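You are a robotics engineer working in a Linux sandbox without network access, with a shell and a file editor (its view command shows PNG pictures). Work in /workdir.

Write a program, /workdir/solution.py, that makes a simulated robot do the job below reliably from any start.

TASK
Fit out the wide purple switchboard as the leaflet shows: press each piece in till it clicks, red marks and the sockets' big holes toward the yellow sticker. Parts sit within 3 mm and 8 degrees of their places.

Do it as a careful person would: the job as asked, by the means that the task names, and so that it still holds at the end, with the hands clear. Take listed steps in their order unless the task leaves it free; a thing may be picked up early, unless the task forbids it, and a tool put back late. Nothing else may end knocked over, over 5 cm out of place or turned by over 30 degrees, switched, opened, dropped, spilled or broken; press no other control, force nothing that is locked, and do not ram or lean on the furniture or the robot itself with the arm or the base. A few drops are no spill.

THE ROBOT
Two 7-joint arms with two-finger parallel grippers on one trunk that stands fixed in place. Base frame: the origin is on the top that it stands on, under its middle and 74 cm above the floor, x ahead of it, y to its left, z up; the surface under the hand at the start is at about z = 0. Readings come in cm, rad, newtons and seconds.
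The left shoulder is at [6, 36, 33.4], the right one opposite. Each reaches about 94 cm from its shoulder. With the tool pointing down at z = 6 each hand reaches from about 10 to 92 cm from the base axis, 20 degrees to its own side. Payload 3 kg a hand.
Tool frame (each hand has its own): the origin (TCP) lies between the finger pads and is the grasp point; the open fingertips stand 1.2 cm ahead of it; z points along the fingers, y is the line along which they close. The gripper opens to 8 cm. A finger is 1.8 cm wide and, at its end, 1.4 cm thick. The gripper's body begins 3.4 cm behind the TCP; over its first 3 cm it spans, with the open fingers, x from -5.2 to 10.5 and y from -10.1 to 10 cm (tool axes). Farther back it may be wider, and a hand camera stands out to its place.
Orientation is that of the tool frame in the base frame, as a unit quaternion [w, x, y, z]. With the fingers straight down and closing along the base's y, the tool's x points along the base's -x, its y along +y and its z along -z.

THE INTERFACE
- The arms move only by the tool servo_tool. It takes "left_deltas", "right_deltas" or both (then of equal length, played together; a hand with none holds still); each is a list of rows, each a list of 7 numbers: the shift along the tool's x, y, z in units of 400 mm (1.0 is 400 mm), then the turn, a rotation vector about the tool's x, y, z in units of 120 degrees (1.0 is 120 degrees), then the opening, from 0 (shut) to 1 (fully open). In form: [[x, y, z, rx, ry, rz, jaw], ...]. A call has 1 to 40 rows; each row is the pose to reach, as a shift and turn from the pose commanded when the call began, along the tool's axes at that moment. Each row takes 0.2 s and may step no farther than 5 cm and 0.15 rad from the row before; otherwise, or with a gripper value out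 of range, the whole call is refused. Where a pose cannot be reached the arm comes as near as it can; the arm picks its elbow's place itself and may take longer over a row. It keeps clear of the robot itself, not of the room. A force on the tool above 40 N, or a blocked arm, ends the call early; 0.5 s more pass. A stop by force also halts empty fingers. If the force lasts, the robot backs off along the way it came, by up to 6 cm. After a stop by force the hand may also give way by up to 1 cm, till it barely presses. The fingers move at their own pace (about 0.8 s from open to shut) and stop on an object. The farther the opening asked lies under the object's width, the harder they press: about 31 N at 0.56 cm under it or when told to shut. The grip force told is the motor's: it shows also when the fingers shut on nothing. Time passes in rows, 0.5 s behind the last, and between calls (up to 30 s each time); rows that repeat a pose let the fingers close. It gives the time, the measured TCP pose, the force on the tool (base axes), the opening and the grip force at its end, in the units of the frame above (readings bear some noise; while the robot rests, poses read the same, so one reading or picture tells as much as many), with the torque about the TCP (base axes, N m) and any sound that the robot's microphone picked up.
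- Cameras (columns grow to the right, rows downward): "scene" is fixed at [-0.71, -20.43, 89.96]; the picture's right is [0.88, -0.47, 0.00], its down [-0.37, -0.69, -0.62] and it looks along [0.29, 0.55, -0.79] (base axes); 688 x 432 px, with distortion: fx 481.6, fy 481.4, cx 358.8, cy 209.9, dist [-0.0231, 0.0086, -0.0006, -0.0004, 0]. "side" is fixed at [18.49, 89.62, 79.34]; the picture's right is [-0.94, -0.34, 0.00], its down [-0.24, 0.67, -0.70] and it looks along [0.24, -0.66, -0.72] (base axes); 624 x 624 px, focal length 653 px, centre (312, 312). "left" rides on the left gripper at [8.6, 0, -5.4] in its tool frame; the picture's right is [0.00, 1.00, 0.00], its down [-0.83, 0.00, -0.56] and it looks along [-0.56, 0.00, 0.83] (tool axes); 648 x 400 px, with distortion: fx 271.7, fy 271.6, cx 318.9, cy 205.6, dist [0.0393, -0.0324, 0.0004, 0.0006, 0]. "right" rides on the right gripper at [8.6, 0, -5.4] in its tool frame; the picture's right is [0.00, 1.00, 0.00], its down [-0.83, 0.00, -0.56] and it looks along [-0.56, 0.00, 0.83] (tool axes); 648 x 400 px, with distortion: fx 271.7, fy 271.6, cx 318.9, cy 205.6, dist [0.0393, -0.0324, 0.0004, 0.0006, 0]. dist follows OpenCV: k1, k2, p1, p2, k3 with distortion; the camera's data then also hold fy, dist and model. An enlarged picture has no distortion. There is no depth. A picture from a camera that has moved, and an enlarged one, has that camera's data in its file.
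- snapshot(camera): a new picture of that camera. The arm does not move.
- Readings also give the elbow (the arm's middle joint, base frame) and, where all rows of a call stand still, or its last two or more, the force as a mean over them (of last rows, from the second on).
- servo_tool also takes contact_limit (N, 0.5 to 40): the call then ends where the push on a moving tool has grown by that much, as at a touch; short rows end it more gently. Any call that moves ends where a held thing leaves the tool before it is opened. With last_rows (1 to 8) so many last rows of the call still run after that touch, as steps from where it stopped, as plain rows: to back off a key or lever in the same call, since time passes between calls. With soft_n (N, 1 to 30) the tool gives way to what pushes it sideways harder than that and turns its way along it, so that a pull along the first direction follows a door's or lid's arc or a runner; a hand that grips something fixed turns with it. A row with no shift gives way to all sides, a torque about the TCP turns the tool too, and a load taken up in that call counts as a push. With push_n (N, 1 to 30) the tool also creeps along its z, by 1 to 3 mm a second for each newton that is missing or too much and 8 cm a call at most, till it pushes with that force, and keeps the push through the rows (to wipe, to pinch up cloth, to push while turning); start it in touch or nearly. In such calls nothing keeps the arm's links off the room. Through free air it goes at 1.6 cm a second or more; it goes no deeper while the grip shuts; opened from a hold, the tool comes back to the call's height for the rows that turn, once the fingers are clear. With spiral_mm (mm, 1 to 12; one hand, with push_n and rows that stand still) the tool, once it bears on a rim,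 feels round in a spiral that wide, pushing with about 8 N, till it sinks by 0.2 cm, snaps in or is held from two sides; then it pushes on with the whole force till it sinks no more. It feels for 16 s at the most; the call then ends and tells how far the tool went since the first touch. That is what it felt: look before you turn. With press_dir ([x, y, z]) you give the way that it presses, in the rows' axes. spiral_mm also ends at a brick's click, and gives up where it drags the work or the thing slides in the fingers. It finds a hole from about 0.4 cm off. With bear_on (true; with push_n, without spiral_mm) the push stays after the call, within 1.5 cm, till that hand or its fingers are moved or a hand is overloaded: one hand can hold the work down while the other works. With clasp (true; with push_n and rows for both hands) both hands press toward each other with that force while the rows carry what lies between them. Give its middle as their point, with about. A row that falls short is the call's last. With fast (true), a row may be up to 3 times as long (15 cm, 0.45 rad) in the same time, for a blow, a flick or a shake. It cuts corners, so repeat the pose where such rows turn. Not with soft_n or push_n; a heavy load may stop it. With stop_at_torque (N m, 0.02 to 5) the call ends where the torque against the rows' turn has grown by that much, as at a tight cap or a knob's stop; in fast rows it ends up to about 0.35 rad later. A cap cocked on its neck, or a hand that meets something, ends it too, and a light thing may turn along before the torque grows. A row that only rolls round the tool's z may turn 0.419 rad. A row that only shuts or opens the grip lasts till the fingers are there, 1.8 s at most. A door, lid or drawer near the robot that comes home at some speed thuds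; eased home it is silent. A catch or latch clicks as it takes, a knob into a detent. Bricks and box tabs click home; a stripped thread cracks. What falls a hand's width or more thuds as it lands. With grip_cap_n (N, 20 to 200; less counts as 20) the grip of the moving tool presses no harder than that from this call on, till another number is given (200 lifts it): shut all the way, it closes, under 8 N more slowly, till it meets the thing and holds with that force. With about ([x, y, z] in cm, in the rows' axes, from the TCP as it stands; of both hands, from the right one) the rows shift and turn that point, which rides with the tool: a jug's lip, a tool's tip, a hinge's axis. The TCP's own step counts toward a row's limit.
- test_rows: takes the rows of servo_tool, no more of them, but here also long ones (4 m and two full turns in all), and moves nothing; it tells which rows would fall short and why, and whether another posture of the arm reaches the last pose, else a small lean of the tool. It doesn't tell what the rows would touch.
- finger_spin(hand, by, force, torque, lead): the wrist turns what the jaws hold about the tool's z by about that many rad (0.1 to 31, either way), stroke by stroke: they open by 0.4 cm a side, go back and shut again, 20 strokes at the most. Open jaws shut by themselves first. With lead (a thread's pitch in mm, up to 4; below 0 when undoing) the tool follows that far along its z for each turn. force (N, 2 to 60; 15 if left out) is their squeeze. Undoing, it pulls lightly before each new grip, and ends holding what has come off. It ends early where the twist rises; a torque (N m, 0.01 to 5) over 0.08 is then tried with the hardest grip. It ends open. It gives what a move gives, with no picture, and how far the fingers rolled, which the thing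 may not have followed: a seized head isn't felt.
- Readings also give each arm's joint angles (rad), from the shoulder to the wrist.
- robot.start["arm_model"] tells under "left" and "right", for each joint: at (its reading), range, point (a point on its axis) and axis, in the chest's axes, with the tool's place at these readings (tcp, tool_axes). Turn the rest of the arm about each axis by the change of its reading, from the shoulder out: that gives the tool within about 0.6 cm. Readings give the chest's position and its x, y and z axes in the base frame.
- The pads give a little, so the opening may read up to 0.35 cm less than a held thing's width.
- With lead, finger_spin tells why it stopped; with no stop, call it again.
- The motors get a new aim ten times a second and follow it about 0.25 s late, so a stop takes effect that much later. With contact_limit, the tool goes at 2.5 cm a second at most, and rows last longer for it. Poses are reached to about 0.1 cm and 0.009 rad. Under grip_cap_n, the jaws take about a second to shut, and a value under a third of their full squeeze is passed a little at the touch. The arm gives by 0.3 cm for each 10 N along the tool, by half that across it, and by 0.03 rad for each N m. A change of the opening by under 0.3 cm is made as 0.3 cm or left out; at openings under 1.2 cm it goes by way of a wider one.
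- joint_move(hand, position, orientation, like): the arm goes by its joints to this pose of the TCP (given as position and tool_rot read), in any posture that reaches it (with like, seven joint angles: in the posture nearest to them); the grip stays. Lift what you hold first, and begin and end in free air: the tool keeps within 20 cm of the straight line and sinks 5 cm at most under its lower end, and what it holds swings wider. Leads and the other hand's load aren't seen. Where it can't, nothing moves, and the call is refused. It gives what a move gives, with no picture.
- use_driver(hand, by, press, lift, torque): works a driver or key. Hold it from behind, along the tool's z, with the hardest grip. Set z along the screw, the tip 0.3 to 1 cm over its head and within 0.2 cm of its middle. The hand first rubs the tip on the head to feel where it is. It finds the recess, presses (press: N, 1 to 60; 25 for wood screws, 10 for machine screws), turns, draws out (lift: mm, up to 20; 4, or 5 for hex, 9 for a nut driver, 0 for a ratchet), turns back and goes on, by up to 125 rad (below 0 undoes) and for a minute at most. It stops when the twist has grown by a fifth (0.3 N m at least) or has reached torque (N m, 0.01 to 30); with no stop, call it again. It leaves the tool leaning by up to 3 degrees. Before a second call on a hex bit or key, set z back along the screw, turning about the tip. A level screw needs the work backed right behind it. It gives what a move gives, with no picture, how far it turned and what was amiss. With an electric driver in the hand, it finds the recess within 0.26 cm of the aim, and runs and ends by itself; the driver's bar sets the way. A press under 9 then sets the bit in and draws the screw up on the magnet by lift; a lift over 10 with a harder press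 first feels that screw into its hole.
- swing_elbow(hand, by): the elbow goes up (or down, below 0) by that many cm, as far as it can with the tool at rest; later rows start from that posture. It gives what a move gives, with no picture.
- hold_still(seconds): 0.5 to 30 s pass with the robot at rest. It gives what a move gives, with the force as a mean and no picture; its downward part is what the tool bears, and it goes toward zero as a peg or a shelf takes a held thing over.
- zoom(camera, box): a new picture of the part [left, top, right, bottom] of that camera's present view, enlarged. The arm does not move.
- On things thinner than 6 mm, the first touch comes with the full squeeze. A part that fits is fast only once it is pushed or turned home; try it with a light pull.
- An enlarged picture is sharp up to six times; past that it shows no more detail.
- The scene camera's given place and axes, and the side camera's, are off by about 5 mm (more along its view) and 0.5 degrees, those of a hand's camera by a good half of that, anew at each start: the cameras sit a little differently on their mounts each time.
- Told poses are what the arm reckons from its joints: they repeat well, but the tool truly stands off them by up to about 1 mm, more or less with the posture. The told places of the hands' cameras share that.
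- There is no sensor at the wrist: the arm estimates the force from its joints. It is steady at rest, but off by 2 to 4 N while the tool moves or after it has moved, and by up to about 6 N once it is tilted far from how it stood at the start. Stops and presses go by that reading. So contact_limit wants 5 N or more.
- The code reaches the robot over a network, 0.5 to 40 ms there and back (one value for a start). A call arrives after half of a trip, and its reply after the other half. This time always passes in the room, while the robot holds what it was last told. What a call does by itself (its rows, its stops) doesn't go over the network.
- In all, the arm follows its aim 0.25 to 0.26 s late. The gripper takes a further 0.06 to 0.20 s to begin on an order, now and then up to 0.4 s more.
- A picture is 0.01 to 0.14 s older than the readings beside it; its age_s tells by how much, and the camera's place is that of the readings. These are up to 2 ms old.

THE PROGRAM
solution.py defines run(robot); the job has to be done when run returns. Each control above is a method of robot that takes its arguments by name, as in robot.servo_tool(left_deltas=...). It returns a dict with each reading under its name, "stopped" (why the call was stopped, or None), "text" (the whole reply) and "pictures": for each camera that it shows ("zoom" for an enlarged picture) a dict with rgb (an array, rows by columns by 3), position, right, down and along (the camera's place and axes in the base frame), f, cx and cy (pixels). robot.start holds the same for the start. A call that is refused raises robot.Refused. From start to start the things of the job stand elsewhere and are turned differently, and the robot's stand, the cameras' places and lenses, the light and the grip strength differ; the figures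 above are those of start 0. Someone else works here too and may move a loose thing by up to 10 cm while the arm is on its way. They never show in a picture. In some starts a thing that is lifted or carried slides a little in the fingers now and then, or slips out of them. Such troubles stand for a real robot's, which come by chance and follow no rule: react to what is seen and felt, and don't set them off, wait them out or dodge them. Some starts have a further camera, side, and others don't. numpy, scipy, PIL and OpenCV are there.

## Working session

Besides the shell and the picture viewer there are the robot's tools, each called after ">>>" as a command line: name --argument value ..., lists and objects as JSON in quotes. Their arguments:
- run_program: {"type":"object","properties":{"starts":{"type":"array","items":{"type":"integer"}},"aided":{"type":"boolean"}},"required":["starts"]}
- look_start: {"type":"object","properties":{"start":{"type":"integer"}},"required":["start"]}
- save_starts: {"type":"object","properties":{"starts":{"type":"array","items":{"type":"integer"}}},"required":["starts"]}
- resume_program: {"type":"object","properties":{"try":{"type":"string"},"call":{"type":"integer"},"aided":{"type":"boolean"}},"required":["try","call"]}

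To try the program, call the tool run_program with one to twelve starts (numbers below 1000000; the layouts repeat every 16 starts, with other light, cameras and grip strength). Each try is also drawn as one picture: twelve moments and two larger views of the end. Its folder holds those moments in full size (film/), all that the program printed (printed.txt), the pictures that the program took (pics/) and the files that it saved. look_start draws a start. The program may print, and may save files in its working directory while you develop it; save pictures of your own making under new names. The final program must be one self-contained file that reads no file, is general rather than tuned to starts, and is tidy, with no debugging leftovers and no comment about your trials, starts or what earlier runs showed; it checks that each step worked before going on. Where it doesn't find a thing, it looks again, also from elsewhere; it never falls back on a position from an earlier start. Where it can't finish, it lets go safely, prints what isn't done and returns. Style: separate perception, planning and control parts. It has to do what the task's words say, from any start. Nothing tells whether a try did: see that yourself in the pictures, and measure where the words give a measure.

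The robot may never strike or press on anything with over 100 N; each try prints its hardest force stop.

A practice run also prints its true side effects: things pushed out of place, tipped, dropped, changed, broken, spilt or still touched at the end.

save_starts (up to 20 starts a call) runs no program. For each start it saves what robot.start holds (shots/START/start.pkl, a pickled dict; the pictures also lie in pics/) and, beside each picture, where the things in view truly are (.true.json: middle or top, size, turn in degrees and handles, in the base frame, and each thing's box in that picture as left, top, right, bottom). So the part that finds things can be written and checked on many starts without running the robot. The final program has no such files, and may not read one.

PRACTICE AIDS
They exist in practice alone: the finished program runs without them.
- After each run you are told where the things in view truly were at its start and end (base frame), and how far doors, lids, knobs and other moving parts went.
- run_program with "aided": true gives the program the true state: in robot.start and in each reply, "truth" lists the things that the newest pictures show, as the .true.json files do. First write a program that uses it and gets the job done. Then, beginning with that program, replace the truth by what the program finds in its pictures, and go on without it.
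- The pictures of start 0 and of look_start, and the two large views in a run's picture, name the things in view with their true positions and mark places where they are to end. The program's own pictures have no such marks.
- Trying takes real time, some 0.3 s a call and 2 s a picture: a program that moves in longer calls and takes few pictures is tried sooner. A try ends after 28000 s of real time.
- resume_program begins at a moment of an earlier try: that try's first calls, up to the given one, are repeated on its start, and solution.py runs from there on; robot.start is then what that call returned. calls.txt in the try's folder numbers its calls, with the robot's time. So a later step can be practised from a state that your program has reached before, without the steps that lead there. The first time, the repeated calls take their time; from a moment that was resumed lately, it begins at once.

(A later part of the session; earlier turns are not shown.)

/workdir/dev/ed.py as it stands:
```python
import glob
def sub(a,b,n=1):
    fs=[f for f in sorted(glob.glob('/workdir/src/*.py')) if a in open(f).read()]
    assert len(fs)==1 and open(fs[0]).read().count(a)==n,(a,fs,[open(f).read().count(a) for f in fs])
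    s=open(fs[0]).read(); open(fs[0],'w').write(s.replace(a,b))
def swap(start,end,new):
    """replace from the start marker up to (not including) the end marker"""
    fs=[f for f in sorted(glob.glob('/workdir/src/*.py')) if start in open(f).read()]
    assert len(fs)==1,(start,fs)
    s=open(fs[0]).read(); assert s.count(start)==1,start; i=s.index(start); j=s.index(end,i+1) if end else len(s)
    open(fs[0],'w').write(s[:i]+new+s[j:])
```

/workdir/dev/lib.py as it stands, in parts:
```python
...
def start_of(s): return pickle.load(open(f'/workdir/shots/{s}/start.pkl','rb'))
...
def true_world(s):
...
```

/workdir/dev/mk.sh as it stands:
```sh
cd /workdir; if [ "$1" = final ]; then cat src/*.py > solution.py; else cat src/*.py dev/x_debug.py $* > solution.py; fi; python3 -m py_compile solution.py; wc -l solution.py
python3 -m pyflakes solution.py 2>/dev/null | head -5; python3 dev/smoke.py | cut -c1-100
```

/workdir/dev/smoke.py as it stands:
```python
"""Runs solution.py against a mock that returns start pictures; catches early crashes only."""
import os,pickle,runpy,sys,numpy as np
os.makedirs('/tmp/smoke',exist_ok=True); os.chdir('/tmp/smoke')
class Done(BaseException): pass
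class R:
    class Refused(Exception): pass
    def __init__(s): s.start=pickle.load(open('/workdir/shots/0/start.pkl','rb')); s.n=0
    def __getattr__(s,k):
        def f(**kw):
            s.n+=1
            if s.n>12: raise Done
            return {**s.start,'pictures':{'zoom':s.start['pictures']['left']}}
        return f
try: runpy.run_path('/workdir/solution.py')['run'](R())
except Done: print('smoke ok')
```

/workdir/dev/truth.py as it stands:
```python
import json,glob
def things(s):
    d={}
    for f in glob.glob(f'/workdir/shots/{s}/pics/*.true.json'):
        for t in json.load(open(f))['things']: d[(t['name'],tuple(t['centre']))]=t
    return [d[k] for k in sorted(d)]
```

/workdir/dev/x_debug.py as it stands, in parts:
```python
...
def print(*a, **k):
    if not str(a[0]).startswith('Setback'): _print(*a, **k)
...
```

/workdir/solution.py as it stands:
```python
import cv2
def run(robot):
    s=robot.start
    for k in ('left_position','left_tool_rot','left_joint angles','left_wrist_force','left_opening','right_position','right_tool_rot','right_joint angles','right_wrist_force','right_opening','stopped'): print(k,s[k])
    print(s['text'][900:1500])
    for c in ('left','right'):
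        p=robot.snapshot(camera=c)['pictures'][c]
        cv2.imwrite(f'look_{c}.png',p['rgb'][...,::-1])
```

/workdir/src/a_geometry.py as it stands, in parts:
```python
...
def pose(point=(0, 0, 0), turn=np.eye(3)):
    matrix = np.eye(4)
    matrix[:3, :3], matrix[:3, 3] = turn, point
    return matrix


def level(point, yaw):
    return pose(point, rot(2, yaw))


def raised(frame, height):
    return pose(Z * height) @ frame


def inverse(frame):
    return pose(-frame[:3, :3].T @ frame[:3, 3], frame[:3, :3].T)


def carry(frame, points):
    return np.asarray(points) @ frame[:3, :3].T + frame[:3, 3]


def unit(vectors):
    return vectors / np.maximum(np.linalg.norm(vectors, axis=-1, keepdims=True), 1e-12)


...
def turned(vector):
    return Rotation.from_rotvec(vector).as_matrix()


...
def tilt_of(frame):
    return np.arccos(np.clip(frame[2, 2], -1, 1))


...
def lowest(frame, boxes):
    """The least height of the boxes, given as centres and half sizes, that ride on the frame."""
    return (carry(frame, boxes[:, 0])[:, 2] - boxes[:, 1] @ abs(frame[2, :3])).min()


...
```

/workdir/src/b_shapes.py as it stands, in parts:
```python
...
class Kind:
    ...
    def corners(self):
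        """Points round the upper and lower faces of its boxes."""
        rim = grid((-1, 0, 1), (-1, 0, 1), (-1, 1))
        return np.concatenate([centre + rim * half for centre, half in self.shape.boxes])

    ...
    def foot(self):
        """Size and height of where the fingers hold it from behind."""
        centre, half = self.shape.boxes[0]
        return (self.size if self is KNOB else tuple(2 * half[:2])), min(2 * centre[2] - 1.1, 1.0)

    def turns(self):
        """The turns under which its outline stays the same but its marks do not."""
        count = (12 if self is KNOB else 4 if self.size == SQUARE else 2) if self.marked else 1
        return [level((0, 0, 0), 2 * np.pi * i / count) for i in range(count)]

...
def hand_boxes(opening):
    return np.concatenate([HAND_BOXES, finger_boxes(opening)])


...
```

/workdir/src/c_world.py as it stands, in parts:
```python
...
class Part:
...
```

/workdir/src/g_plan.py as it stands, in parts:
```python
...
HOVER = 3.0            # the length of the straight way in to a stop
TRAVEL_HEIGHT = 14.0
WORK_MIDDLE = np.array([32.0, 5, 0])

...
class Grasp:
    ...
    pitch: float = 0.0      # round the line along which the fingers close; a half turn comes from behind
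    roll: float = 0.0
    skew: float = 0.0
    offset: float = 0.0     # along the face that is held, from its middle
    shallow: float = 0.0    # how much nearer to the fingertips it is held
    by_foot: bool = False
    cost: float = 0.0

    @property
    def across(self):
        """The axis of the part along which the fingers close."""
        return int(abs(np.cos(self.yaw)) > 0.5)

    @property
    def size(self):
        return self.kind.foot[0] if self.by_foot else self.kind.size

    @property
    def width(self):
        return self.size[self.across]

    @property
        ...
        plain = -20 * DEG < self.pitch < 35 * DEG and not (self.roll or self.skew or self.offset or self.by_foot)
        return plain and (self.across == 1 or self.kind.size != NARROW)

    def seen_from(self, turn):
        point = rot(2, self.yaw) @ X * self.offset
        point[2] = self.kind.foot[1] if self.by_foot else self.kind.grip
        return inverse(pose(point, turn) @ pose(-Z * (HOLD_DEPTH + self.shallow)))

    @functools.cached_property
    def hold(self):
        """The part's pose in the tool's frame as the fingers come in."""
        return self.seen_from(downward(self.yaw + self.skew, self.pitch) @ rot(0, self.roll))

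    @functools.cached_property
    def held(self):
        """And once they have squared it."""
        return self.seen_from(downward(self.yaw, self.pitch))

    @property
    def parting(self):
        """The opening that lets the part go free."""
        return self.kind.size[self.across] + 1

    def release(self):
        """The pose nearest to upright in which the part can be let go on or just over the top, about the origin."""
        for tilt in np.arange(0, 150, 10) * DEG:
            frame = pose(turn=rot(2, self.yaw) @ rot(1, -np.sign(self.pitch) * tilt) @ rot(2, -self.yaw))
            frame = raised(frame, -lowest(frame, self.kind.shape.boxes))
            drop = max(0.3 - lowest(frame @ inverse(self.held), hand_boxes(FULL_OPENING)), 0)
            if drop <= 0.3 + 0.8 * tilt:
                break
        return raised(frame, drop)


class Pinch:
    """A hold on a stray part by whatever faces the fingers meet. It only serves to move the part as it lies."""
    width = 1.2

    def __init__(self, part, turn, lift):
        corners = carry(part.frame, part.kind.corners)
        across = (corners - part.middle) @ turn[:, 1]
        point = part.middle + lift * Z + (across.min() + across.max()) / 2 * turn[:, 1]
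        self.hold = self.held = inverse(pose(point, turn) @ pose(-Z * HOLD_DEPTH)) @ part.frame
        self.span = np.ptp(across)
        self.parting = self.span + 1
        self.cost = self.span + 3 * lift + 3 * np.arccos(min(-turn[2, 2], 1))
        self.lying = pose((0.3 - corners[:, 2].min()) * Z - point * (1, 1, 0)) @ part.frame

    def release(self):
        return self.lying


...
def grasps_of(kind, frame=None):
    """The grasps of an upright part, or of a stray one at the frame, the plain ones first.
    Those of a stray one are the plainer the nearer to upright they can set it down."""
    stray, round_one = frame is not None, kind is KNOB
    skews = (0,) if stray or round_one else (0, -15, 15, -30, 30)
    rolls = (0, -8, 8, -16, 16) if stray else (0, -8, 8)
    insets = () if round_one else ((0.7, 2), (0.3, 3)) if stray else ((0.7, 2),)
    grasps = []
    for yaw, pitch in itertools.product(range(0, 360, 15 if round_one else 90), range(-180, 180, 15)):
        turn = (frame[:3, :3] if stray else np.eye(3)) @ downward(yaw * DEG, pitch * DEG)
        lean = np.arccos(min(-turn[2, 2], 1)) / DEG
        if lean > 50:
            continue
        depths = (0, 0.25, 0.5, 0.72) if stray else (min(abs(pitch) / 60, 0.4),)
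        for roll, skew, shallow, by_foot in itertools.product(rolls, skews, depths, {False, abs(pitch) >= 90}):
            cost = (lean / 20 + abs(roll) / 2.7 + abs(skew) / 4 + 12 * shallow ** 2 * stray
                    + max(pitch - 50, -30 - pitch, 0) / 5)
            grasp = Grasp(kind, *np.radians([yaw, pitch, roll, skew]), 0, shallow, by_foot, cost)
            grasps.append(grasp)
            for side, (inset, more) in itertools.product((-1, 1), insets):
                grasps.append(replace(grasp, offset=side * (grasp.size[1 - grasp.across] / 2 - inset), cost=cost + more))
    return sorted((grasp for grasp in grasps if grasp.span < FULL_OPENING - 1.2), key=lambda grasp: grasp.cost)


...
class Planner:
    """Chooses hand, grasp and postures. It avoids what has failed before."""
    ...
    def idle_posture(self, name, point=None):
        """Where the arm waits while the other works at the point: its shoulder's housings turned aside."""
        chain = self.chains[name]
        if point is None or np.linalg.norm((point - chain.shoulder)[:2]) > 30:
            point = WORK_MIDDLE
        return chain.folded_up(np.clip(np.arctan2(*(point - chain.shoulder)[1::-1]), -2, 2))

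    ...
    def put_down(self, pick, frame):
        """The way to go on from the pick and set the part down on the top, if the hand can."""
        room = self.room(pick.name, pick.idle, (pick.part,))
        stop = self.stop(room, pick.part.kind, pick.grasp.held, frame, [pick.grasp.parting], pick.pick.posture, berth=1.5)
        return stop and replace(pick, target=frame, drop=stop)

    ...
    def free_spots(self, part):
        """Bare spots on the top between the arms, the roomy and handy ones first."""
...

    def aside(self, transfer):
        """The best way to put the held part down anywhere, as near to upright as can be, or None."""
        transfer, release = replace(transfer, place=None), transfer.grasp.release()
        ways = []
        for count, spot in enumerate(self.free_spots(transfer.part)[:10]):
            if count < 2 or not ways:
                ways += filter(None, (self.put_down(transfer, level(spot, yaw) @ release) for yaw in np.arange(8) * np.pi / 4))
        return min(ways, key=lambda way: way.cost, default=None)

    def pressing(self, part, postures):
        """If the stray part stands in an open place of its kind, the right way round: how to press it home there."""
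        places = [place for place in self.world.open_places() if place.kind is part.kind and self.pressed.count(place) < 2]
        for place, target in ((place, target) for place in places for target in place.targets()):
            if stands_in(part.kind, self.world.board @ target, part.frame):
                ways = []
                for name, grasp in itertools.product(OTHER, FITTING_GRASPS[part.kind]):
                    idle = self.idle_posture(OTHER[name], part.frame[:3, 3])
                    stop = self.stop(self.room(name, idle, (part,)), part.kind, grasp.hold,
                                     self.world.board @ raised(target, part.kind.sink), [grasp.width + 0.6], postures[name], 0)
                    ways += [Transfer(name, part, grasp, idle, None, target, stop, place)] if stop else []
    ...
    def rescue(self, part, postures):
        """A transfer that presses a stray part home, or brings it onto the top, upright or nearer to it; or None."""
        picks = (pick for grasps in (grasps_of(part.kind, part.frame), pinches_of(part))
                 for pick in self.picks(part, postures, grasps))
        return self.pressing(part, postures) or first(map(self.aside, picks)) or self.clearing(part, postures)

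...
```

```bash
cd /workdir/dev; cat > rp2.py <<'E'
from lib import *
for s in map(int,sys.argv[1:]):
  st=start_of(s); W=true_world(s); W.loose=[]; W.fitted=PLACES[:-1]
  rng=np.random.default_rng(s); out=[]
  for k in range(4):
    P=Planner(st,W); post={n:P.idle_posture(n) for n in OTHER}
    kind=FUSE; R=rot(1,np.pi/2)
    F=pose(turn=rot(2,rng.uniform(0,7))@R); F=raised(F,-lowest(F,kind.shape.boxes))
    F=pose((rng.uniform(-9,9),-8.1-rng.uniform(0,3)-carry(F,kind.corners)[:,1].max(),0) if k<2 else (rng.uniform(20,25)*rng.choice([-1,1]),rng.uniform(-12,0),0))@F; F=raised(W.board,-5)@F
    seq=[]
    for it in range(5):
        part=Part(kind,F); W.loose=[part]; t=time.time(); r=P.rescue(part,post)
        if not r: seq.append('NONE'); break
        seq.append(r.name[0]+('PINCH' if isinstance(r.grasp,Pinch) else f'p{r.grasp.pitch/DEG:.0f}w{r.grasp.width:.1f}s{r.grasp.shallow}')+f'>t{tilt_of(r.target)/DEG:.0f}')
        if tilt_of(r.target)<25*DEG: break
        z=unit(r.target[:3,2]*(1,1,0)); ax=unit(np.cross(r.target[:3,2],z)); a=np.arccos(np.clip(r.target[:3,2]@z,-1,1))
        F=pose(r.target[:3,3],turned(ax*a)@r.target[:3,:3]); F=raised(F,-lowest(F,kind.shape.boxes))
    out.append(' '.join(seq))
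  print(s,' | '.join(out),flush=True)
E
export OMP_NUM_THREADS=1; (timeout 500 python3 rp2.py 1 10 13 5 > /tmp/a &  timeout 500 python3 rp2.py 0 3 8 12 > /tmp/b; wait); cat /tmp/a /tmp/b
```

```text
1 rPINCH>t90 lp90w3.6s0.25>t30 lp90w3.6s0.25>t30 lp90w3.6s0.25>t30 lp90w3.6s0.25>t30 | rp105w2.6s0.5>t60 lp90w2.6s0.25>t50 lp90w3.6s0.25>t30 lp90w3.6s0.25>t30 lp90w3.6s0.25>t30 | lp60w3.6s0>t10 | lp60w3.6s0>t10
10 rp90w3.6s0.72>t30 lp90w2.6s0.25>t50 lp90w2.6s0.25>t50 lp90w2.6s0.25>t50 lp90w2.6s0.25>t50 | rp90w2.6s0.5>t40 lp90w2.6s0.25>t50 lp90w2.6s0.25>t50 lp90w2.6s0.25>t50 lp90w2.6s0.25>t50 | lp90w2.6s0.5>t40 rp90w2.6s0.25>t50 lp90w2.6s0.25>t50 lp90w2.6s0.25>t50 lp90w2.6s0.25>t50 | lp105w2.6s0.5>t60 rp90w2.6s0.25>t50 lp90w2.6s0.25>t50 lp90w2.6s0.25>t50 lp90w2.6s0.25>t50
13 lPINCH>t90 lp60w3.6s0>t10 | rp90w2.6s0.25>t50 lp90w3.6s0>t30 lp90w3.6s0>t30 lp90w3.6s0>t30 lp90w3.6s0>t30 | lp75w3.6s0.25>t20 | lp60w3.6s0>t10
5 rp75w3.6s0.25>t20 | rp90w2.6s0.5>t40 lp90w3.6s0>t30 lp90w2.6s0.25>t50 lp90w2.6s0.25>t50 lp90w2.6s0.25>t50 | lp60w3.6s0>t10 | rp-75w3.6s0.25>t40 lp90w3.6s0>t30 lp90w2.6s0.25>t50 lp90w2.6s0.25>t50 lp90w2.6s0.25>t50
0 rp90w3.6s0.25>t30 rp90w3.6s0>t30 rp90w3.6s0>t30 rp90w3.6s0>t30 rp90w3.6s0>t30 | rp75w3.6s0.25>t20 | rp90w3.6s0>t30 rp90w3.6s0>t30 rp90w3.6s0>t30 rp90w3.6s0>t30 rp90w3.6s0>t30 | lp60w3.6s0>t10
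3 rp90w3.6s0.25>t30 lp90w2.6s0.5>t40 lp90w2.6s0.5>t40 lp90w2.6s0.5>t40 lp90w2.6s0.5>t40 | rp-75w3.6s0>t40 lp90w2.6s0.5>t40 lp90w2.6s0.5>t40 lp90w2.6s0.5>t40 lp90w2.6s0.5>t40 | lp90w2.6s0.25>t50 lp90w2.6s0.25>t50 lp90w2.6s0.25>t50 lp90w2.6s0.25>t50 lp90w2.6s0.25>t50 | lp90w2.6s0.25>t50 lp90w2.6s0.25>t50 lp90w2.6s0.25>t50 lp90w2.6s0.25>t50 lp90w2.6s0.25>t50
8 rp90w2.6s0.5>t40 lp90w2.6s0.5>t40 lp90w2.6s0.5>t40 lp90w2.6s0.5>t40 lp90w2.6s0.5>t40 | lp60w3.6s0.25>t10 | rp90w2.6s0.25>t50 lp90w2.6s0.5>t40 lp90w2.6s0.5>t40 lp90w2.6s0.5>t40 lp90w2.6s0.5>t40 | rp75w3.6s0.25>t20
12 rp90w2.6s0.5>t40 lp90w2.6s0.25>t50 lp90w2.6s0.25>t50 lp90w2.6s0.25>t50 lp90w2.6s0.25>t50 | rp90w2.6s0.5>t40 lp90w2.6s0.25>t50 lp90w2.6s0.25>t50 lp90w2.6s0.25>t50 lp90w2.6s0.25>t50 | rp90w3.6s0.25>t30 lp90w2.6s0.25>t50 lp90w2.6s0.25>t50 lp90w2.6s0.25>t50 lp90w2.6s0.25>t50 | lp60w3.6s0>t10
```

```bash
cd /workdir/dev; python3 - <<'E'
from ed import *
sub('max(pitch - 50, -30 - pitch, 0) / 5)','max(pitch - 50, -30 - pitch, 0) / 3)')
sub('np.arange(0, 150, 10) * DEG','np.arange(0, 150, 5) * DEG')
sub('''        return min(ways, key=lambda way: way.cost, default=None)

    def pressing''','''        return min(ways, key=lambda way: way.cost + self.cost_to_come(way), default=None)

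    def cost_to_come(self, way):
        """What it costs to take the part up again, if it is let go too far from upright to stand."""
        kind, tilt = way.part.kind, tilt_of(way.target)
        if tilt < 12 * DEG:
            return 0.0
        topple = turned(unit(np.cross(Z, way.target[:3, 2])) * max(np.pi / 2 - tilt, 0))
        frame = pose(way.target[:3, 3], topple @ way.target[:3, :3])
        fallen = Part(kind, raised(frame, -lowest(frame, kind.shape.boxes)))
        postures = {name: self.idle_posture(name) for name in OTHER}
        picks = self.picks(fallen, postures, grasps_of(kind, fallen.frame), (way.part,))
        return picks[0].cost if picks else 99.0

    def pressing''')
E
sed -i 's/if tilt_of(r.target)<25\*DEG: break/seq[-1]+=f"({time.time()-t:.0f}s)"\n        if tilt_of(r.target)<12*DEG: break/' rp2.py
export OMP_NUM_THREADS=1; (timeout 560 python3 rp2.py 1 10 13 5 > /tmp/a &  timeout 560 python3 rp2.py 0 3 8 12 > /tmp/b; wait); cat /tmp/a /tmp/b
```

```text
1 rPINCH>t90(11s) rp75w3.6s0>t15(1s) lp-90w2.6s0.25>t60(1s) lp-90w3.6s0.25>t50(1s) lp90w3.6s0.25>t30(1s) | rp105w2.6s0.5>t55(2s) lp90w2.6s0.25>t45(1s) lp90w3.6s0.25>t30(1s) lp90w3.6s0.25>t30(1s) lp90w3.6s0.25>t30(1s) | lp60w3.6s0>t5(1s) | lp60w3.6s0>t5(1s)
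10 rp90w3.6s0.72>t30(2s) lp90w2.6s0.25>t45(3s) lp60w3.6s0>t5(0s) | rp90w2.6s0.5>t40(2s) lp90w2.6s0.25>t45(3s) lp60w3.6s0>t5(0s) | lp90w2.6s0.5>t40(3s) lp90w2.6s0.25>t45(3s) lp60w3.6s0>t5(0s) | lp105w2.6s0.5>t55(3s) lp90w2.6s0.25>t45(3s) lp60w3.6s0>t5(0s)
13 lPINCH>t90(7s) lp60w3.6s0>t5(0s) | rp90w2.6s0.25>t45(2s) lp90w3.6s0>t30(3s) lp90w2.6s0.25>t45(3s) lp90w2.6s0.25>t45(3s) lp90w2.6s0.25>t45(3s) | lp75w3.6s0.25>t15(2s) lp90w2.6s0.25>t45(3s) lp90w2.6s0.25>t45(3s) lp90w2.6s0.25>t45(2s) lp90w2.6s0.25>t45(2s) | lp60w3.6s0>t5(0s)
5 lp60w3.6s0.5>t5(1s) | rp90w2.6s0.5>t40(2s) rp60w3.6s0.5>t5(1s) | lp60w3.6s0>t5(0s) | rp-75w3.6s0.25>t35(3s) lp90w2.6s0.25>t45(3s) lp90w2.6s0.25>t45(3s) lp90w2.6s0.25>t45(3s) lp90w2.6s0.25>t45(3s)
0 rp90w3.6s0.25>t30(3s) lp90w3.6s0.25>t30(3s) rp60w3.6s0>t5(0s) | rp75w3.6s0.25>t15(2s) lp90w3.6s0.25>t30(3s) rp60w3.6s0>t5(0s) | rp90w3.6s0>t30(2s) lp90w3.6s0.25>t30(2s) rp60w3.6s0>t5(0s) | lp60w3.6s0>t5(0s)
3 rp90w3.6s0.25>t30(1s) lp90w2.6s0.5>t40(2s) lp90w2.6s0.25>t45(2s) lp90w2.6s0.25>t45(2s) lp90w2.6s0.25>t45(2s) | rp-75w3.6s0>t40(2s) lp90w2.6s0.25>t45(2s) lp90w2.6s0.25>t45(2s) lp90w2.6s0.25>t45(3s) lp90w2.6s0.25>t45(2s) | lp90w2.6s0.25>t45(2s) lp90w2.6s0.25>t45(2s) lp90w2.6s0.25>t45(2s) lp90w2.6s0.25>t45(2s) lp90w2.6s0.25>t45(2s) | lp90w2.6s0.25>t45(2s) lp90w2.6s0.25>t45(3s) lp90w2.6s0.25>t45(2s) lp90w2.6s0.25>t45(2s) lp90w2.6s0.25>t45(2s)
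8 rp90w2.6s0.5>t40(1s) lp90w2.6s0.5>t40(2s) lp90w2.6s0.25>t45(2s) lp90w2.6s0.25>t45(2s) lp90w2.6s0.25>t45(2s) | lp60w3.6s0.25>t5(0s) | lp-45w3.6s0>t10(0s) | lp60w3.6s0.5>t5(0s)
12 rp90w2.6s0.5>t40(1s) lp90w2.6s0.25>t45(2s) lp90w2.6s0.25>t45(3s) lp90w2.6s0.25>t45(2s) lp90w2.6s0.25>t45(2s) | rp90w2.6s0.5>t40(1s) lp90w2.6s0.25>t45(2s) lp90w2.6s0.25>t45(2s) lp90w2.6s0.25>t45(2s) lp90w2.6s0.25>t45(2s) | rp75w3.6s0.25>t15(1s) lp-90w2.6s0.25>t60(2s) rp-75w3.6s0>t40(1s) lp90w2.6s0.25>t45(2s) lp90w2.6s0.25>t45(2s) | lp60w3.6s0>t5(0s)/workdir/src/g_plan.py:205: RuntimeWarning: invalid value encountered in arccos
  lean = np.arccos(min(-turn[2, 2], 1)) / DEG
/workdir/src/g_plan.py:205: RuntimeWarning: invalid value encountered in arccos
  lean = np.arccos(min(-turn[2, 2], 1)) / DEG
```

```bash
cd /workdir/dev; python3 - <<'E'
from ed import *
sub('lean = np.arccos(min(-turn[2, 2], 1)) / DEG','lean = (np.pi - tilt_of(turn)) / DEG')
sub('3 * np.arccos(min(-turn[2, 2], 1))','3 * (np.pi - tilt_of(turn))')
swap('''    def release(self):
        """The pose nearest''','''

class Pinch''','''    @functools.cached_property
    def releases(self):
        """Poses about the origin in which the part can be let go on or just over the top: the one nearest to upright
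        and, if it would not stand in that, the one nearest to lying on its side."""
        frames = []
        for tilt in np.arange(0, 155, 5) * DEG:
            frame = pose(turn=rot(2, self.yaw) @ rot(1, -np.sign(self.pitch) * tilt) @ rot(2, -self.yaw))
            frame = raised(frame, -lowest(frame, self.kind.shape.boxes))
            drop = max(0.3 - lowest(frame @ inverse(self.held), hand_boxes(FULL_OPENING)), 0)
            if drop <= 0.3 + 0.8 * tilt:
                frames.append(raised(frame, drop))
        on_its_side = sorted(frames[1:], key=lambda frame: abs(frame[2, 2]))[:1]
        return frames[:1] + (on_its_side if frames and tilt_of(frames[0]) > TOPPLING else [])
''')
sub('''        self.lying = pose((0.3 - corners[:, 2].min()) * Z - point * (1, 1, 0)) @ part.frame

    def release(self):
        return self.lying
''','''        self.releases = [pose((0.3 - corners[:, 2].min()) * Z - point * (1, 1, 0)) @ part.frame]
''')
sub('''TRAVEL_HEIGHT = 14.0
''','''TOPPLING = 12 * DEG    # a part that is let go with more tilt may fall over
TRAVEL_HEIGHT = 14.0
''')
swap('''    def aside(self, transfer):''','''        topple =''','''    def aside(self, transfer):
        """The best way to put the held part down anywhere, upright or ready to be stood up; or None."""
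        transfer, best, least = replace(transfer, place=None), None, np.inf
        for count, spot in enumerate(self.free_spots(transfer.part)[:12]):
            if count >= 2 and least < 12:
                break
            for release, yaw in itertools.product(transfer.grasp.releases, np.arange(8) * np.pi / 4):
                way = self.put_down(transfer, level(spot, yaw) @ release)
                cost = way.drop.cost + self.cost_to_come(way) if way else np.inf
                if cost < least:
                    best, least = way, cost
        return best

    def cost_to_come(self, way):
        """What it costs to take the part up again, if it is let go too far from upright to stand."""
        kind, tilt = way.part.kind, tilt_of(way.target)
        if tilt < TOPPLING:
            return 0.0
''')
E
export OMP_NUM_THREADS=1; (timeout 570 python3 rp2.py 1 10 13 5 > /tmp/a &  timeout 570 python3 rp2.py 0 3 8 12 > /tmp/b; wait); cat /tmp/a /tmp/b
```

```text
1 rPINCH>t90(15s) lp60w3.6s0>t5(0s) | rp105w2.6s0.5>t90(7s) lp60w3.6s0>t5(0s) | lp60w3.6s0>t5(0s) | lp60w3.6s0>t5(0s)
10 rp90w3.6s0.72>t90(7s) lp60w3.6s0>t5(0s) | rp90w2.6s0.5>t90(5s) lp60w3.6s0>t5(0s) | lp90w2.6s0.5>t90(6s) lp60w3.6s0>t5(0s) | lp105w2.6s0.5>t90(6s) lp60w3.6s0>t5(0s)
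13 lPINCH>t90(6s) lp60w3.6s0>t5(0s) | rp90w2.6s0.25>t90(2s) lp60w3.6s0>t5(0s) | lp75w3.6s0.25>t90(3s) lp60w3.6s0>t5(0s) | lp60w3.6s0>t5(0s)
5 lp60w3.6s0.5>t5(1s) | rp90w2.6s0.5>t90(7s) lp60w3.6s0>t5(0s) | lp60w3.6s0>t5(0s) | rp-75w3.6s0.25>t90(4s) lp60w3.6s0>t5(0s)
0 rp90w3.6s0.25>t90(7s) rp60w3.6s0>t5(0s) | rp75w3.6s0.25>t90(3s) rp60w3.6s0>t5(0s) | rp90w3.6s0>t90(5s) rp60w3.6s0>t5(0s) | lp60w3.6s0>t5(0s)
3 rp90w3.6s0.25>t90(7s) lp60w3.6s0>t5(0s) | rp-75w3.6s0>t90(3s) lp60w3.6s0>t5(0s) | lp90w2.6s0.25>t90(5s) lp60w3.6s0>t5(0s) | lp90w2.6s0.25>t90(4s) lp60w3.6s0>t5(0s)
8 rp90w2.6s0.5>t90(6s) lp60w3.6s0>t5(0s) | lp60w3.6s0.25>t5(0s) | lp-45w3.6s0>t10(0s) | lp60w3.6s0.5>t5(0s)
12 rp90w2.6s0.5>t90(3s) lp60w3.6s0>t5(0s) | rp90w2.6s0.5>t90(3s) lp60w3.6s0>t5(0s) | rp75w3.6s0.25>t90(2s) lp60w3.6s0>t5(0s) | lp60w3.6s0>t5(0s)
```

```bash
cd /workdir/dev; export OMP_NUM_THREADS=1; (timeout 570 python3 rp.py 3 > /tmp/a &  timeout 570 python3 rp.py 13 > /tmp/b; wait); cat /tmp/a /tmp/b | cut -c1-190; cd ..; bash dev/mk.sh dev/x_drop2.py
```

```text
fuse side p105 w2.6->t90 drop0.0 4s | p75 w3.6->t90 drop0.0 3s | PINCH->t90 drop0.3 5s | p60 w3.6->t5 drop0.0 0s | p90 w2.6->t90 drop0.0 3s
fuse end p75 w1.8->t90 drop0.0 1s | NONE 3s | p60 w1.8->t5 drop0.0 0s | p60 w1.8->t5 drop0.0 1s | p60 w1.8->t5 drop0.0 0s
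fuse down p165 w1.2->t100 drop1.0 4s | p150 w1.2->t90 drop0.9 1s | p150 w1.2->t90 drop0.0 3s | p150 w1.2->t90 drop0.9 1s | p150 w1.2->t90 drop0.9 2s
knob side PINCH->t90 drop0.3 3s | p-45 w2.6->t10 drop0.1 0s | PINCH->t90 drop0.3 5s | p90 w2.6->t90 drop0.0 4s | p60 w2.6->t10 drop0.0 0s
knob down p165 w2.6->t100 drop1.6 6s | p165 w2.6->t100 drop1.4 3s | p165 w2.6->t100 drop1.5 8s | p150 w2.6->t90 drop1.1 3s | p150 w2.6->t90 drop0.9 7s
switch side p90 w3.6->t90 drop0.0 5s | p90 w3.6->t90 drop0.0 5s | p90 w3.6->t90 drop0.0 5s | p45 w5.8->t0 drop0.0 0s | p60 w5.8->t5 drop0.3 0s
blank down p165 w3.6->t100 drop1.7 6s | p165 w3.6->t100 drop1.7 6s | p150 w2.2->t90 drop0.0 2s | p150 w3.6->t90 drop1.4 7s | p150 w2.2->t90 drop0.0 1s
socket down p165 w3.8->t90 drop1.5 1s | p-135 w3.8->t90 drop1.3 3s | p-135 w3.8->t90 drop1.3 3s | p150 w3.8->t90 drop0.0 1s | p150 w3.8->t90 drop0.0 1s
reg side p45 w5.6->t0 drop0.0 0s | p45 w5.6->t0 drop0.0 1s | p60 w5.6->t5 drop0.0 0s | p60 w5.6->t5 drop0.0 0s | p60 w5.6->t5 drop0.0 0s
fuse side PINCH->t90 drop0.3 3s | p90 w2.6->t90 drop0.0 3s | p90 w3.6->t90 drop0.0 3s | p60 w3.6->t5 drop0.0 0s | p60 w3.6->t5 drop0.0 0s
fuse end p90 w1.2->t90 drop0.0 3s | p60 w1.8->t5 drop0.0 1s | PINCH->t90 drop0.3 3s | p60 w1.8->t5 drop0.0 0s | p-45 w1.8->t10 drop0.0 0s
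fuse down p165 w2.6->t105 drop1.2 9s | p150 w1.2->t90 drop0.1 3s | p150 w2.6->t90 drop1.1 10s | p150 w2.6->t95 drop1.0 14s | p150 w2.6->t95 drop1.0 14s
knob side PINCH->t90 drop0.3 3s | PINCH->t90 drop0.3 3s | p75 w2.6->t90 drop0.0 1s | p75 w2.6->t90 drop0.2 2s | p-60 w2.6->t90 drop0.1 2s
knob down p165 w2.6->t100 drop1.6 5s | p165 w2.6->t100 drop1.6 8s | p165 w2.6->t100 drop1.4 7s | p150 w2.6->t90 drop1.1 5s | p150 w2.6->t90 drop0.9 3s
switch side p90 w3.6->t90 drop0.0 3s | PINCH->t77 drop0.3 3s | p90 w3.6->t90 drop0.0 2s | p45 w5.8->t0 drop0.0 0s | p45 w5.8->t0 drop0.0 0s
blank down p165 w3.6->t100 drop1.6 6s | p165 w3.6->t100 drop1.7 6s | p150 w2.2->t90 drop0.0 3s | p150 w3.6->t90 drop1.4 5s | p150 w3.6->t90 drop1.4 5s
socket down p-150 w3.8->t110 drop1.2 13s | p165 w3.8->t100 drop1.4 2s | p165 w3.8->t105 drop1.2 2s | p150 w3.8->t90 drop0.0 1s | p150 w3.8->t90 drop0.0 1s
reg side p60 w5.6->t5 drop0.0 0s | p105 w3.8->t90 drop0.0 3s | p60 w5.6->t5 drop0.0 0s | p60 w5.6->t5 drop0.0 0s | p-30 w5.6->t0 drop0.0 0s
2404 solution.py
Stopping: the left hand fell short.
Not fitted: socket, socket, regulator, fuse holder, switch, switch, switch, switch, switch, blank, n
```

```bash
cd /workdir/dev; python3 - <<'E'
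from ed import *
sub('''TOPPLING = 12 * DEG    # a part that is let go with more tilt may fall over
''','')
sub('tilt_of(frames[0]) > TOPPLING','tilt_of(frames[0]) > self.kind.toppling')
sub('if tilt < TOPPLING:','if tilt < kind.toppling:')
sub('''    def turns(self):''','''    @property
    def toppling(self):
        """The tilt beyond which it may fall over when it is let go."""
        return 0.65 * np.arctan(min(self.foot[0]) / (1.25 * self.top))

    def turns(self):''')
E
cd ..; bash dev/mk.sh dev/x_drop2.py
```

```text
2408 solution.py
Stopping: the left hand fell short.
Not fitted: socket, socket, regulator, fuse holder, switch, switch, switch, switch, switch, blank, n
```

>>> run_program --starts '[1,10,8,13]'

```text
start 1: the program ran to its end; ended at 2781 s after 1213 calls; force stops 0; side effects: none; picture: runs/035_start1/film.png
truly, at the start (base frame, cm): wide purple switchboard middle [33.3, 8.8, 2.5], turned -86.0 degrees; clip-in switch middle [18.8, 10.2, 1.1], turned 53.0 degrees; clip-in switch middle [28.7, 35.7, 1.1], turned -10.0 degrees; clip-in switch middle [36.5, 30.3, 1.1], turned -104.0 degrees; clip-in switch middle [38.2, 39.4, 1.1], turned -50.0 degrees; clip-in switch middle [16.5, 18.2, 1.1], turned 76.0 degrees; clip-in blank middle [55.1, 32.8, 0.9], turned -150.0 degrees; neon indicator middle [17.4, 2.0, 1.1], turned 52.0 degrees; clip-in socket middle [22.2, -11.8, 0.8], turned -69.0 degrees; clip-in socket middle [30.3, -12.0, 0.8], turned -87.0 degrees; fan regulator middle [39.7, -12.2, 2.0], turned -164.0 degrees; fuse holder middle [41.2, -22.2, 0.9], turned 45.0 degrees; regulator knob middle [16.7, 24.1, 0.9], turned 169.0 degrees; blue fuse middle [7.6, 11.1, 1.4], turned -140.0 degrees;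 switchboard leaflet middle [54.9, 6.3, 13.3], turned -89.0 degrees; long side middle [45.0, 51.0, 2.0], turned -2.0 degrees
truly, at the end (base frame, cm): wide purple switchboard middle [33.3, 12.2, 2.5], turned -78.0 degrees; clip-in switch middle [29.3, 11.4, 4.7], turned -78.0 degrees; clip-in switch middle [28.6, 14.9, 4.7], turned -78.0 degrees; clip-in switch middle [27.9, 18.5, 4.7], turned -78.0 degrees; clip-in switch middle [30.1, 7.9, 4.7], turned -78.0 degrees; clip-in switch middle [30.8, 4.4, 4.7], turned -78.0 degrees; clip-in blank middle [31.6, 0.9, 4.5], turned 102.0 degrees; neon indicator middle [27.1, 22.0, 4.7], turned 102.0 degrees; clip-in socket middle [36.6, 11.1, 4.6], turned -78.0 degrees; clip-in socket middle [35.1, 17.8, 4.6], turned -78.0 degrees; fan regulator middle [38.1, 3.9, 4.6], turned -78.0 degrees; fuse holder middle [34.0, 23.4, 4.5], turned 101.0 degrees; regulator knob middle [38.1, 3.9, 6.3], turned -78.0 degrees; blue fuse middle [13.3, 10.0, 1.4], turned -129.0 degrees
Stopping: test time is up.
Not fitted: fuse.

start 10: the program ran to its end; ended at 1174 s after 544 calls; force stops 2, the hardest at 40 N; side effects: none; picture: runs/035_start10/film.png
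truly, at the start (base frame, cm): wide purple switchboard middle [36.5, 24.5, 2.5], turned -90.0 degrees; clip-in switch middle [17.3, 47.7, 1.1], turned -108.0 degrees; clip-in switch middle [32.2, 45.6, 1.1], turned 110.0 degrees; clip-in switch middle [39.8, 44.5, 1.1], turned -6.0 degrees; clip-in switch middle [19.6, 29.2, 1.1], turned 52.0 degrees; clip-in switch middle [38.3, 52.1, 1.1], turned -92.0 degrees; clip-in blank middle [47.7, 50.6, 0.9], turned -30.0 degrees; neon indicator middle [15.5, -10.5, 1.1], turned 16.0 degrees; clip-in socket middle [29.1, -7.3, 0.8], turned 172.0 degrees; clip-in socket middle [29.2, 4.6, 0.8], turned 39.0 degrees; fan regulator middle [46.1, 4.1, 2.0], turned 43.0 degrees; fuse holder middle [15.7, 7.4, 0.9], turned 47.0 degrees; regulator knob middle [37.3, 2.2, 0.9], turned -6.0 degrees; blue fuse middle [19.0, -1.2, 1.4], turned -109.0 degrees; switchboard leaflet middle [61.9, 24.5, 13.3], turned -90.0 degrees; long side middle [50.0, 66.0, 2.0], turned -2.0 degrees
truly, at the end (base frame, cm): wide purple switchboard middle [36.6, 24.7, 2.5], turned -90.0 degrees; clip-in switch middle [32.6, 17.5, 4.7], turned -90.0 degrees; clip-in switch middle [32.6, 24.7, 4.7], turned -90.0 degrees; clip-in switch middle [32.6, 28.3, 4.7], turned -90.0 degrees; clip-in switch middle [32.6, 31.9, 4.7], turned -90.0 degrees; clip-in switch middle [32.6, 21.1, 4.7], turned -90.0 degrees; clip-in blank middle [32.6, 13.9, 4.5], turned -90.0 degrees; neon indicator middle [32.6, 35.5, 4.7], turned 90.0 degrees; clip-in socket middle [39.6, 29.8, 4.6], turned -90.0 degrees; clip-in socket middle [39.6, 22.9, 4.6], turned -90.0 degrees; fan regulator middle [39.6, 15.6, 4.6], turned -90.0 degrees; fuse holder middle [39.6, 35.5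, 4.5], turned -90.0 degrees; regulator knob middle [39.6, 15.6, 6.3], turned -92.0 degrees; blue fuse middle [39.7, 35.5, 5.4], turned -90.0 degrees
All parts are fitted.

start 8: the program ran to its end; ended at 1142 s after 470 calls; force stops 0; side effects: none; picture: runs/035_start8/film.png
truly, at the start (base frame, cm): wide purple switchboard middle [35.4, 12.9, 2.5], turned -90.0 degrees; clip-in switch middle [29.1, 34.3, 1.1], turned -6.0 degrees; clip-in switch middle [21.2, 39.1, 1.1], turned -166.0 degrees; clip-in switch middle [56.7, 41.6, 1.1], turned -43.0 degrees; clip-in switch middle [13.1, 15.7, 1.1], turned -172.0 degrees; clip-in switch middle [24.3, 30.8, 1.1], turned -179.0 degrees; clip-in blank middle [41.5, 32.5, 0.9], turned -84.0 degrees; neon indicator middle [45.3, -5.6, 1.1], turned 120.0 degrees; clip-in socket middle [39.1, -16.7, 0.8], turned -1.0 degrees; clip-in socket middle [18.1, -1.0, 0.8], turned 159.0 degrees; fan regulator middle [54.8, -14.2, 2.0], turned -149.0 degrees; fuse holder middle [32.7, -7.2, 0.9], turned 77.0 degrees; regulator knob middle [23.7, 20.7, 0.9], turned -46.0 degrees; blue fuse middle [31.6, -17.6, 1.4], turned 31.0 degrees; switchboard leaflet middle [61.9, 14.5, 13.3], turned -90.0 degrees; long side middle [50.0, 56.0, 2.0], turned -2.0 degrees
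truly, at the end (base frame, cm): wide purple switchboard middle [35.4, 13.0, 2.5], turned -90.0 degrees; clip-in switch middle [31.4, 20.2, 4.7], turned -90.0 degrees; clip-in switch middle [21.2, 39.1, 1.1], turned -166.0 degrees; clip-in switch middle [56.7, 41.6, 1.1], turned -43.0 degrees; clip-in switch middle [13.1, 15.7, 1.1], turned -172.0 degrees; clip-in switch middle [16.0, 28.6, 1.3], turned 69.0 degrees; clip-in blank middle [41.5, 32.5, 0.9], turned -84.0 degrees; neon indicator middle [45.3, -5.6, 1.1], turned 120.0 degrees; clip-in socket middle [38.4, 11.2, 4.6], turned -90.0 degrees; clip-in socket middle [38.4, 18.1, 4.6], turned -90.0 degrees; fan regulator middle [38.5, 3.9, 4.6], turned -89.0 degrees; fuse holder middle [38.3, 23.8, 4.5], turned -90.0 degrees; regulator knob middle [24.2, 20.7, 0.9], turned -47.0 degrees; blue fuse middle [31.6, -17.6, 1.4], turned 31.0 degrees
Stopping: the switch cannot be brought to its place.
Not fitted: switch, switch, switch, switch, blank, neon indicator, knob, fuse.

start 13: the program ran to its end; ended at 2493 s after 997 calls; force stops 0; side effects: sb switch on the floor; picture: runs/035_start13/film.png
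truly, at the start (base frame, cm): wide purple switchboard middle [30.4, 10.4, 2.5], turned -88.0 degrees; clip-in switch middle [30.6, 32.4, 1.1], turned -70.0 degrees; clip-in switch middle [14.3, 8.6, 1.1], turned -105.0 degrees; clip-in switch middle [12.6, 15.8, 1.1], turned 0.0 degrees; clip-in switch middle [39.7, 33.3, 1.1], turned -30.0 degrees; clip-in switch middle [19.8, 38.0, 1.1], turned 49.0 degrees; clip-in blank middle [12.2, 25.0, 0.9], turned -20.0 degrees; neon indicator middle [39.3, -21.1, 1.1], turned 166.0 degrees; clip-in socket middle [14.7, -23.5, 0.8], turned 138.0 degrees; clip-in socket middle [11.6, -0.6, 0.8], turned 120.0 degrees; fan regulator middle [50.3, -13.8, 2.0], turned 7.0 degrees; fuse holder middle [4.7, -13.2, 0.9], turned 60.0 degrees; regulator knob middle [26.5, -13.7, 0.9], turned -115.0 degrees; blue fuse middle [19.4, -11.4, 1.4], turned -144.0 degrees; long side middle [45.0, 51.0, 2.0], turned -2.0 degrees; long side middle [45.0, 57.5, 2.0], turned 2.0 degrees
truly, at the end (base frame, cm): wide purple switchboard middle [30.6, 10.4, 2.5], turned -88.0 degrees; clip-in switch middle [26.4, 17.5, 4.7], turned -88.0 degrees; clip-in switch middle [26.5, 13.9, 4.7], turned -89.0 degrees; clip-in switch middle [26.7, 6.7, 4.7], turned -88.0 degrees; clip-in switch middle [26.6, 10.3, 4.7], turned -88.0 degrees; clip-in switch middle [14.9, -5.2, -72.7], turned 86.0 degrees; clip-in blank middle [12.2, 25.0, 0.9], turned -20.0 degrees; neon indicator middle [39.3, -21.1, 1.1], turned 166.0 degrees; clip-in socket middle [33.7, 8.7, 4.6], turned -89.0 degrees; clip-in socket middle [33.5, 15.6, 4.6], turned -88.0 degrees; fan regulator middle [33.9, 1.4, 4.6], turned -88.0 degrees; fuse holder middle [33.3, 21.3, 4.5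], turned -87.0 degrees; regulator knob middle [26.5, -13.7, 0.9], turned -115.0 degrees; blue fuse middle [19.4, -11.4, 1.4], turned -144.0 degrees
Stopping: test time is up.
Not fitted: switch, blank, neon indicator, knob, fuse.
```

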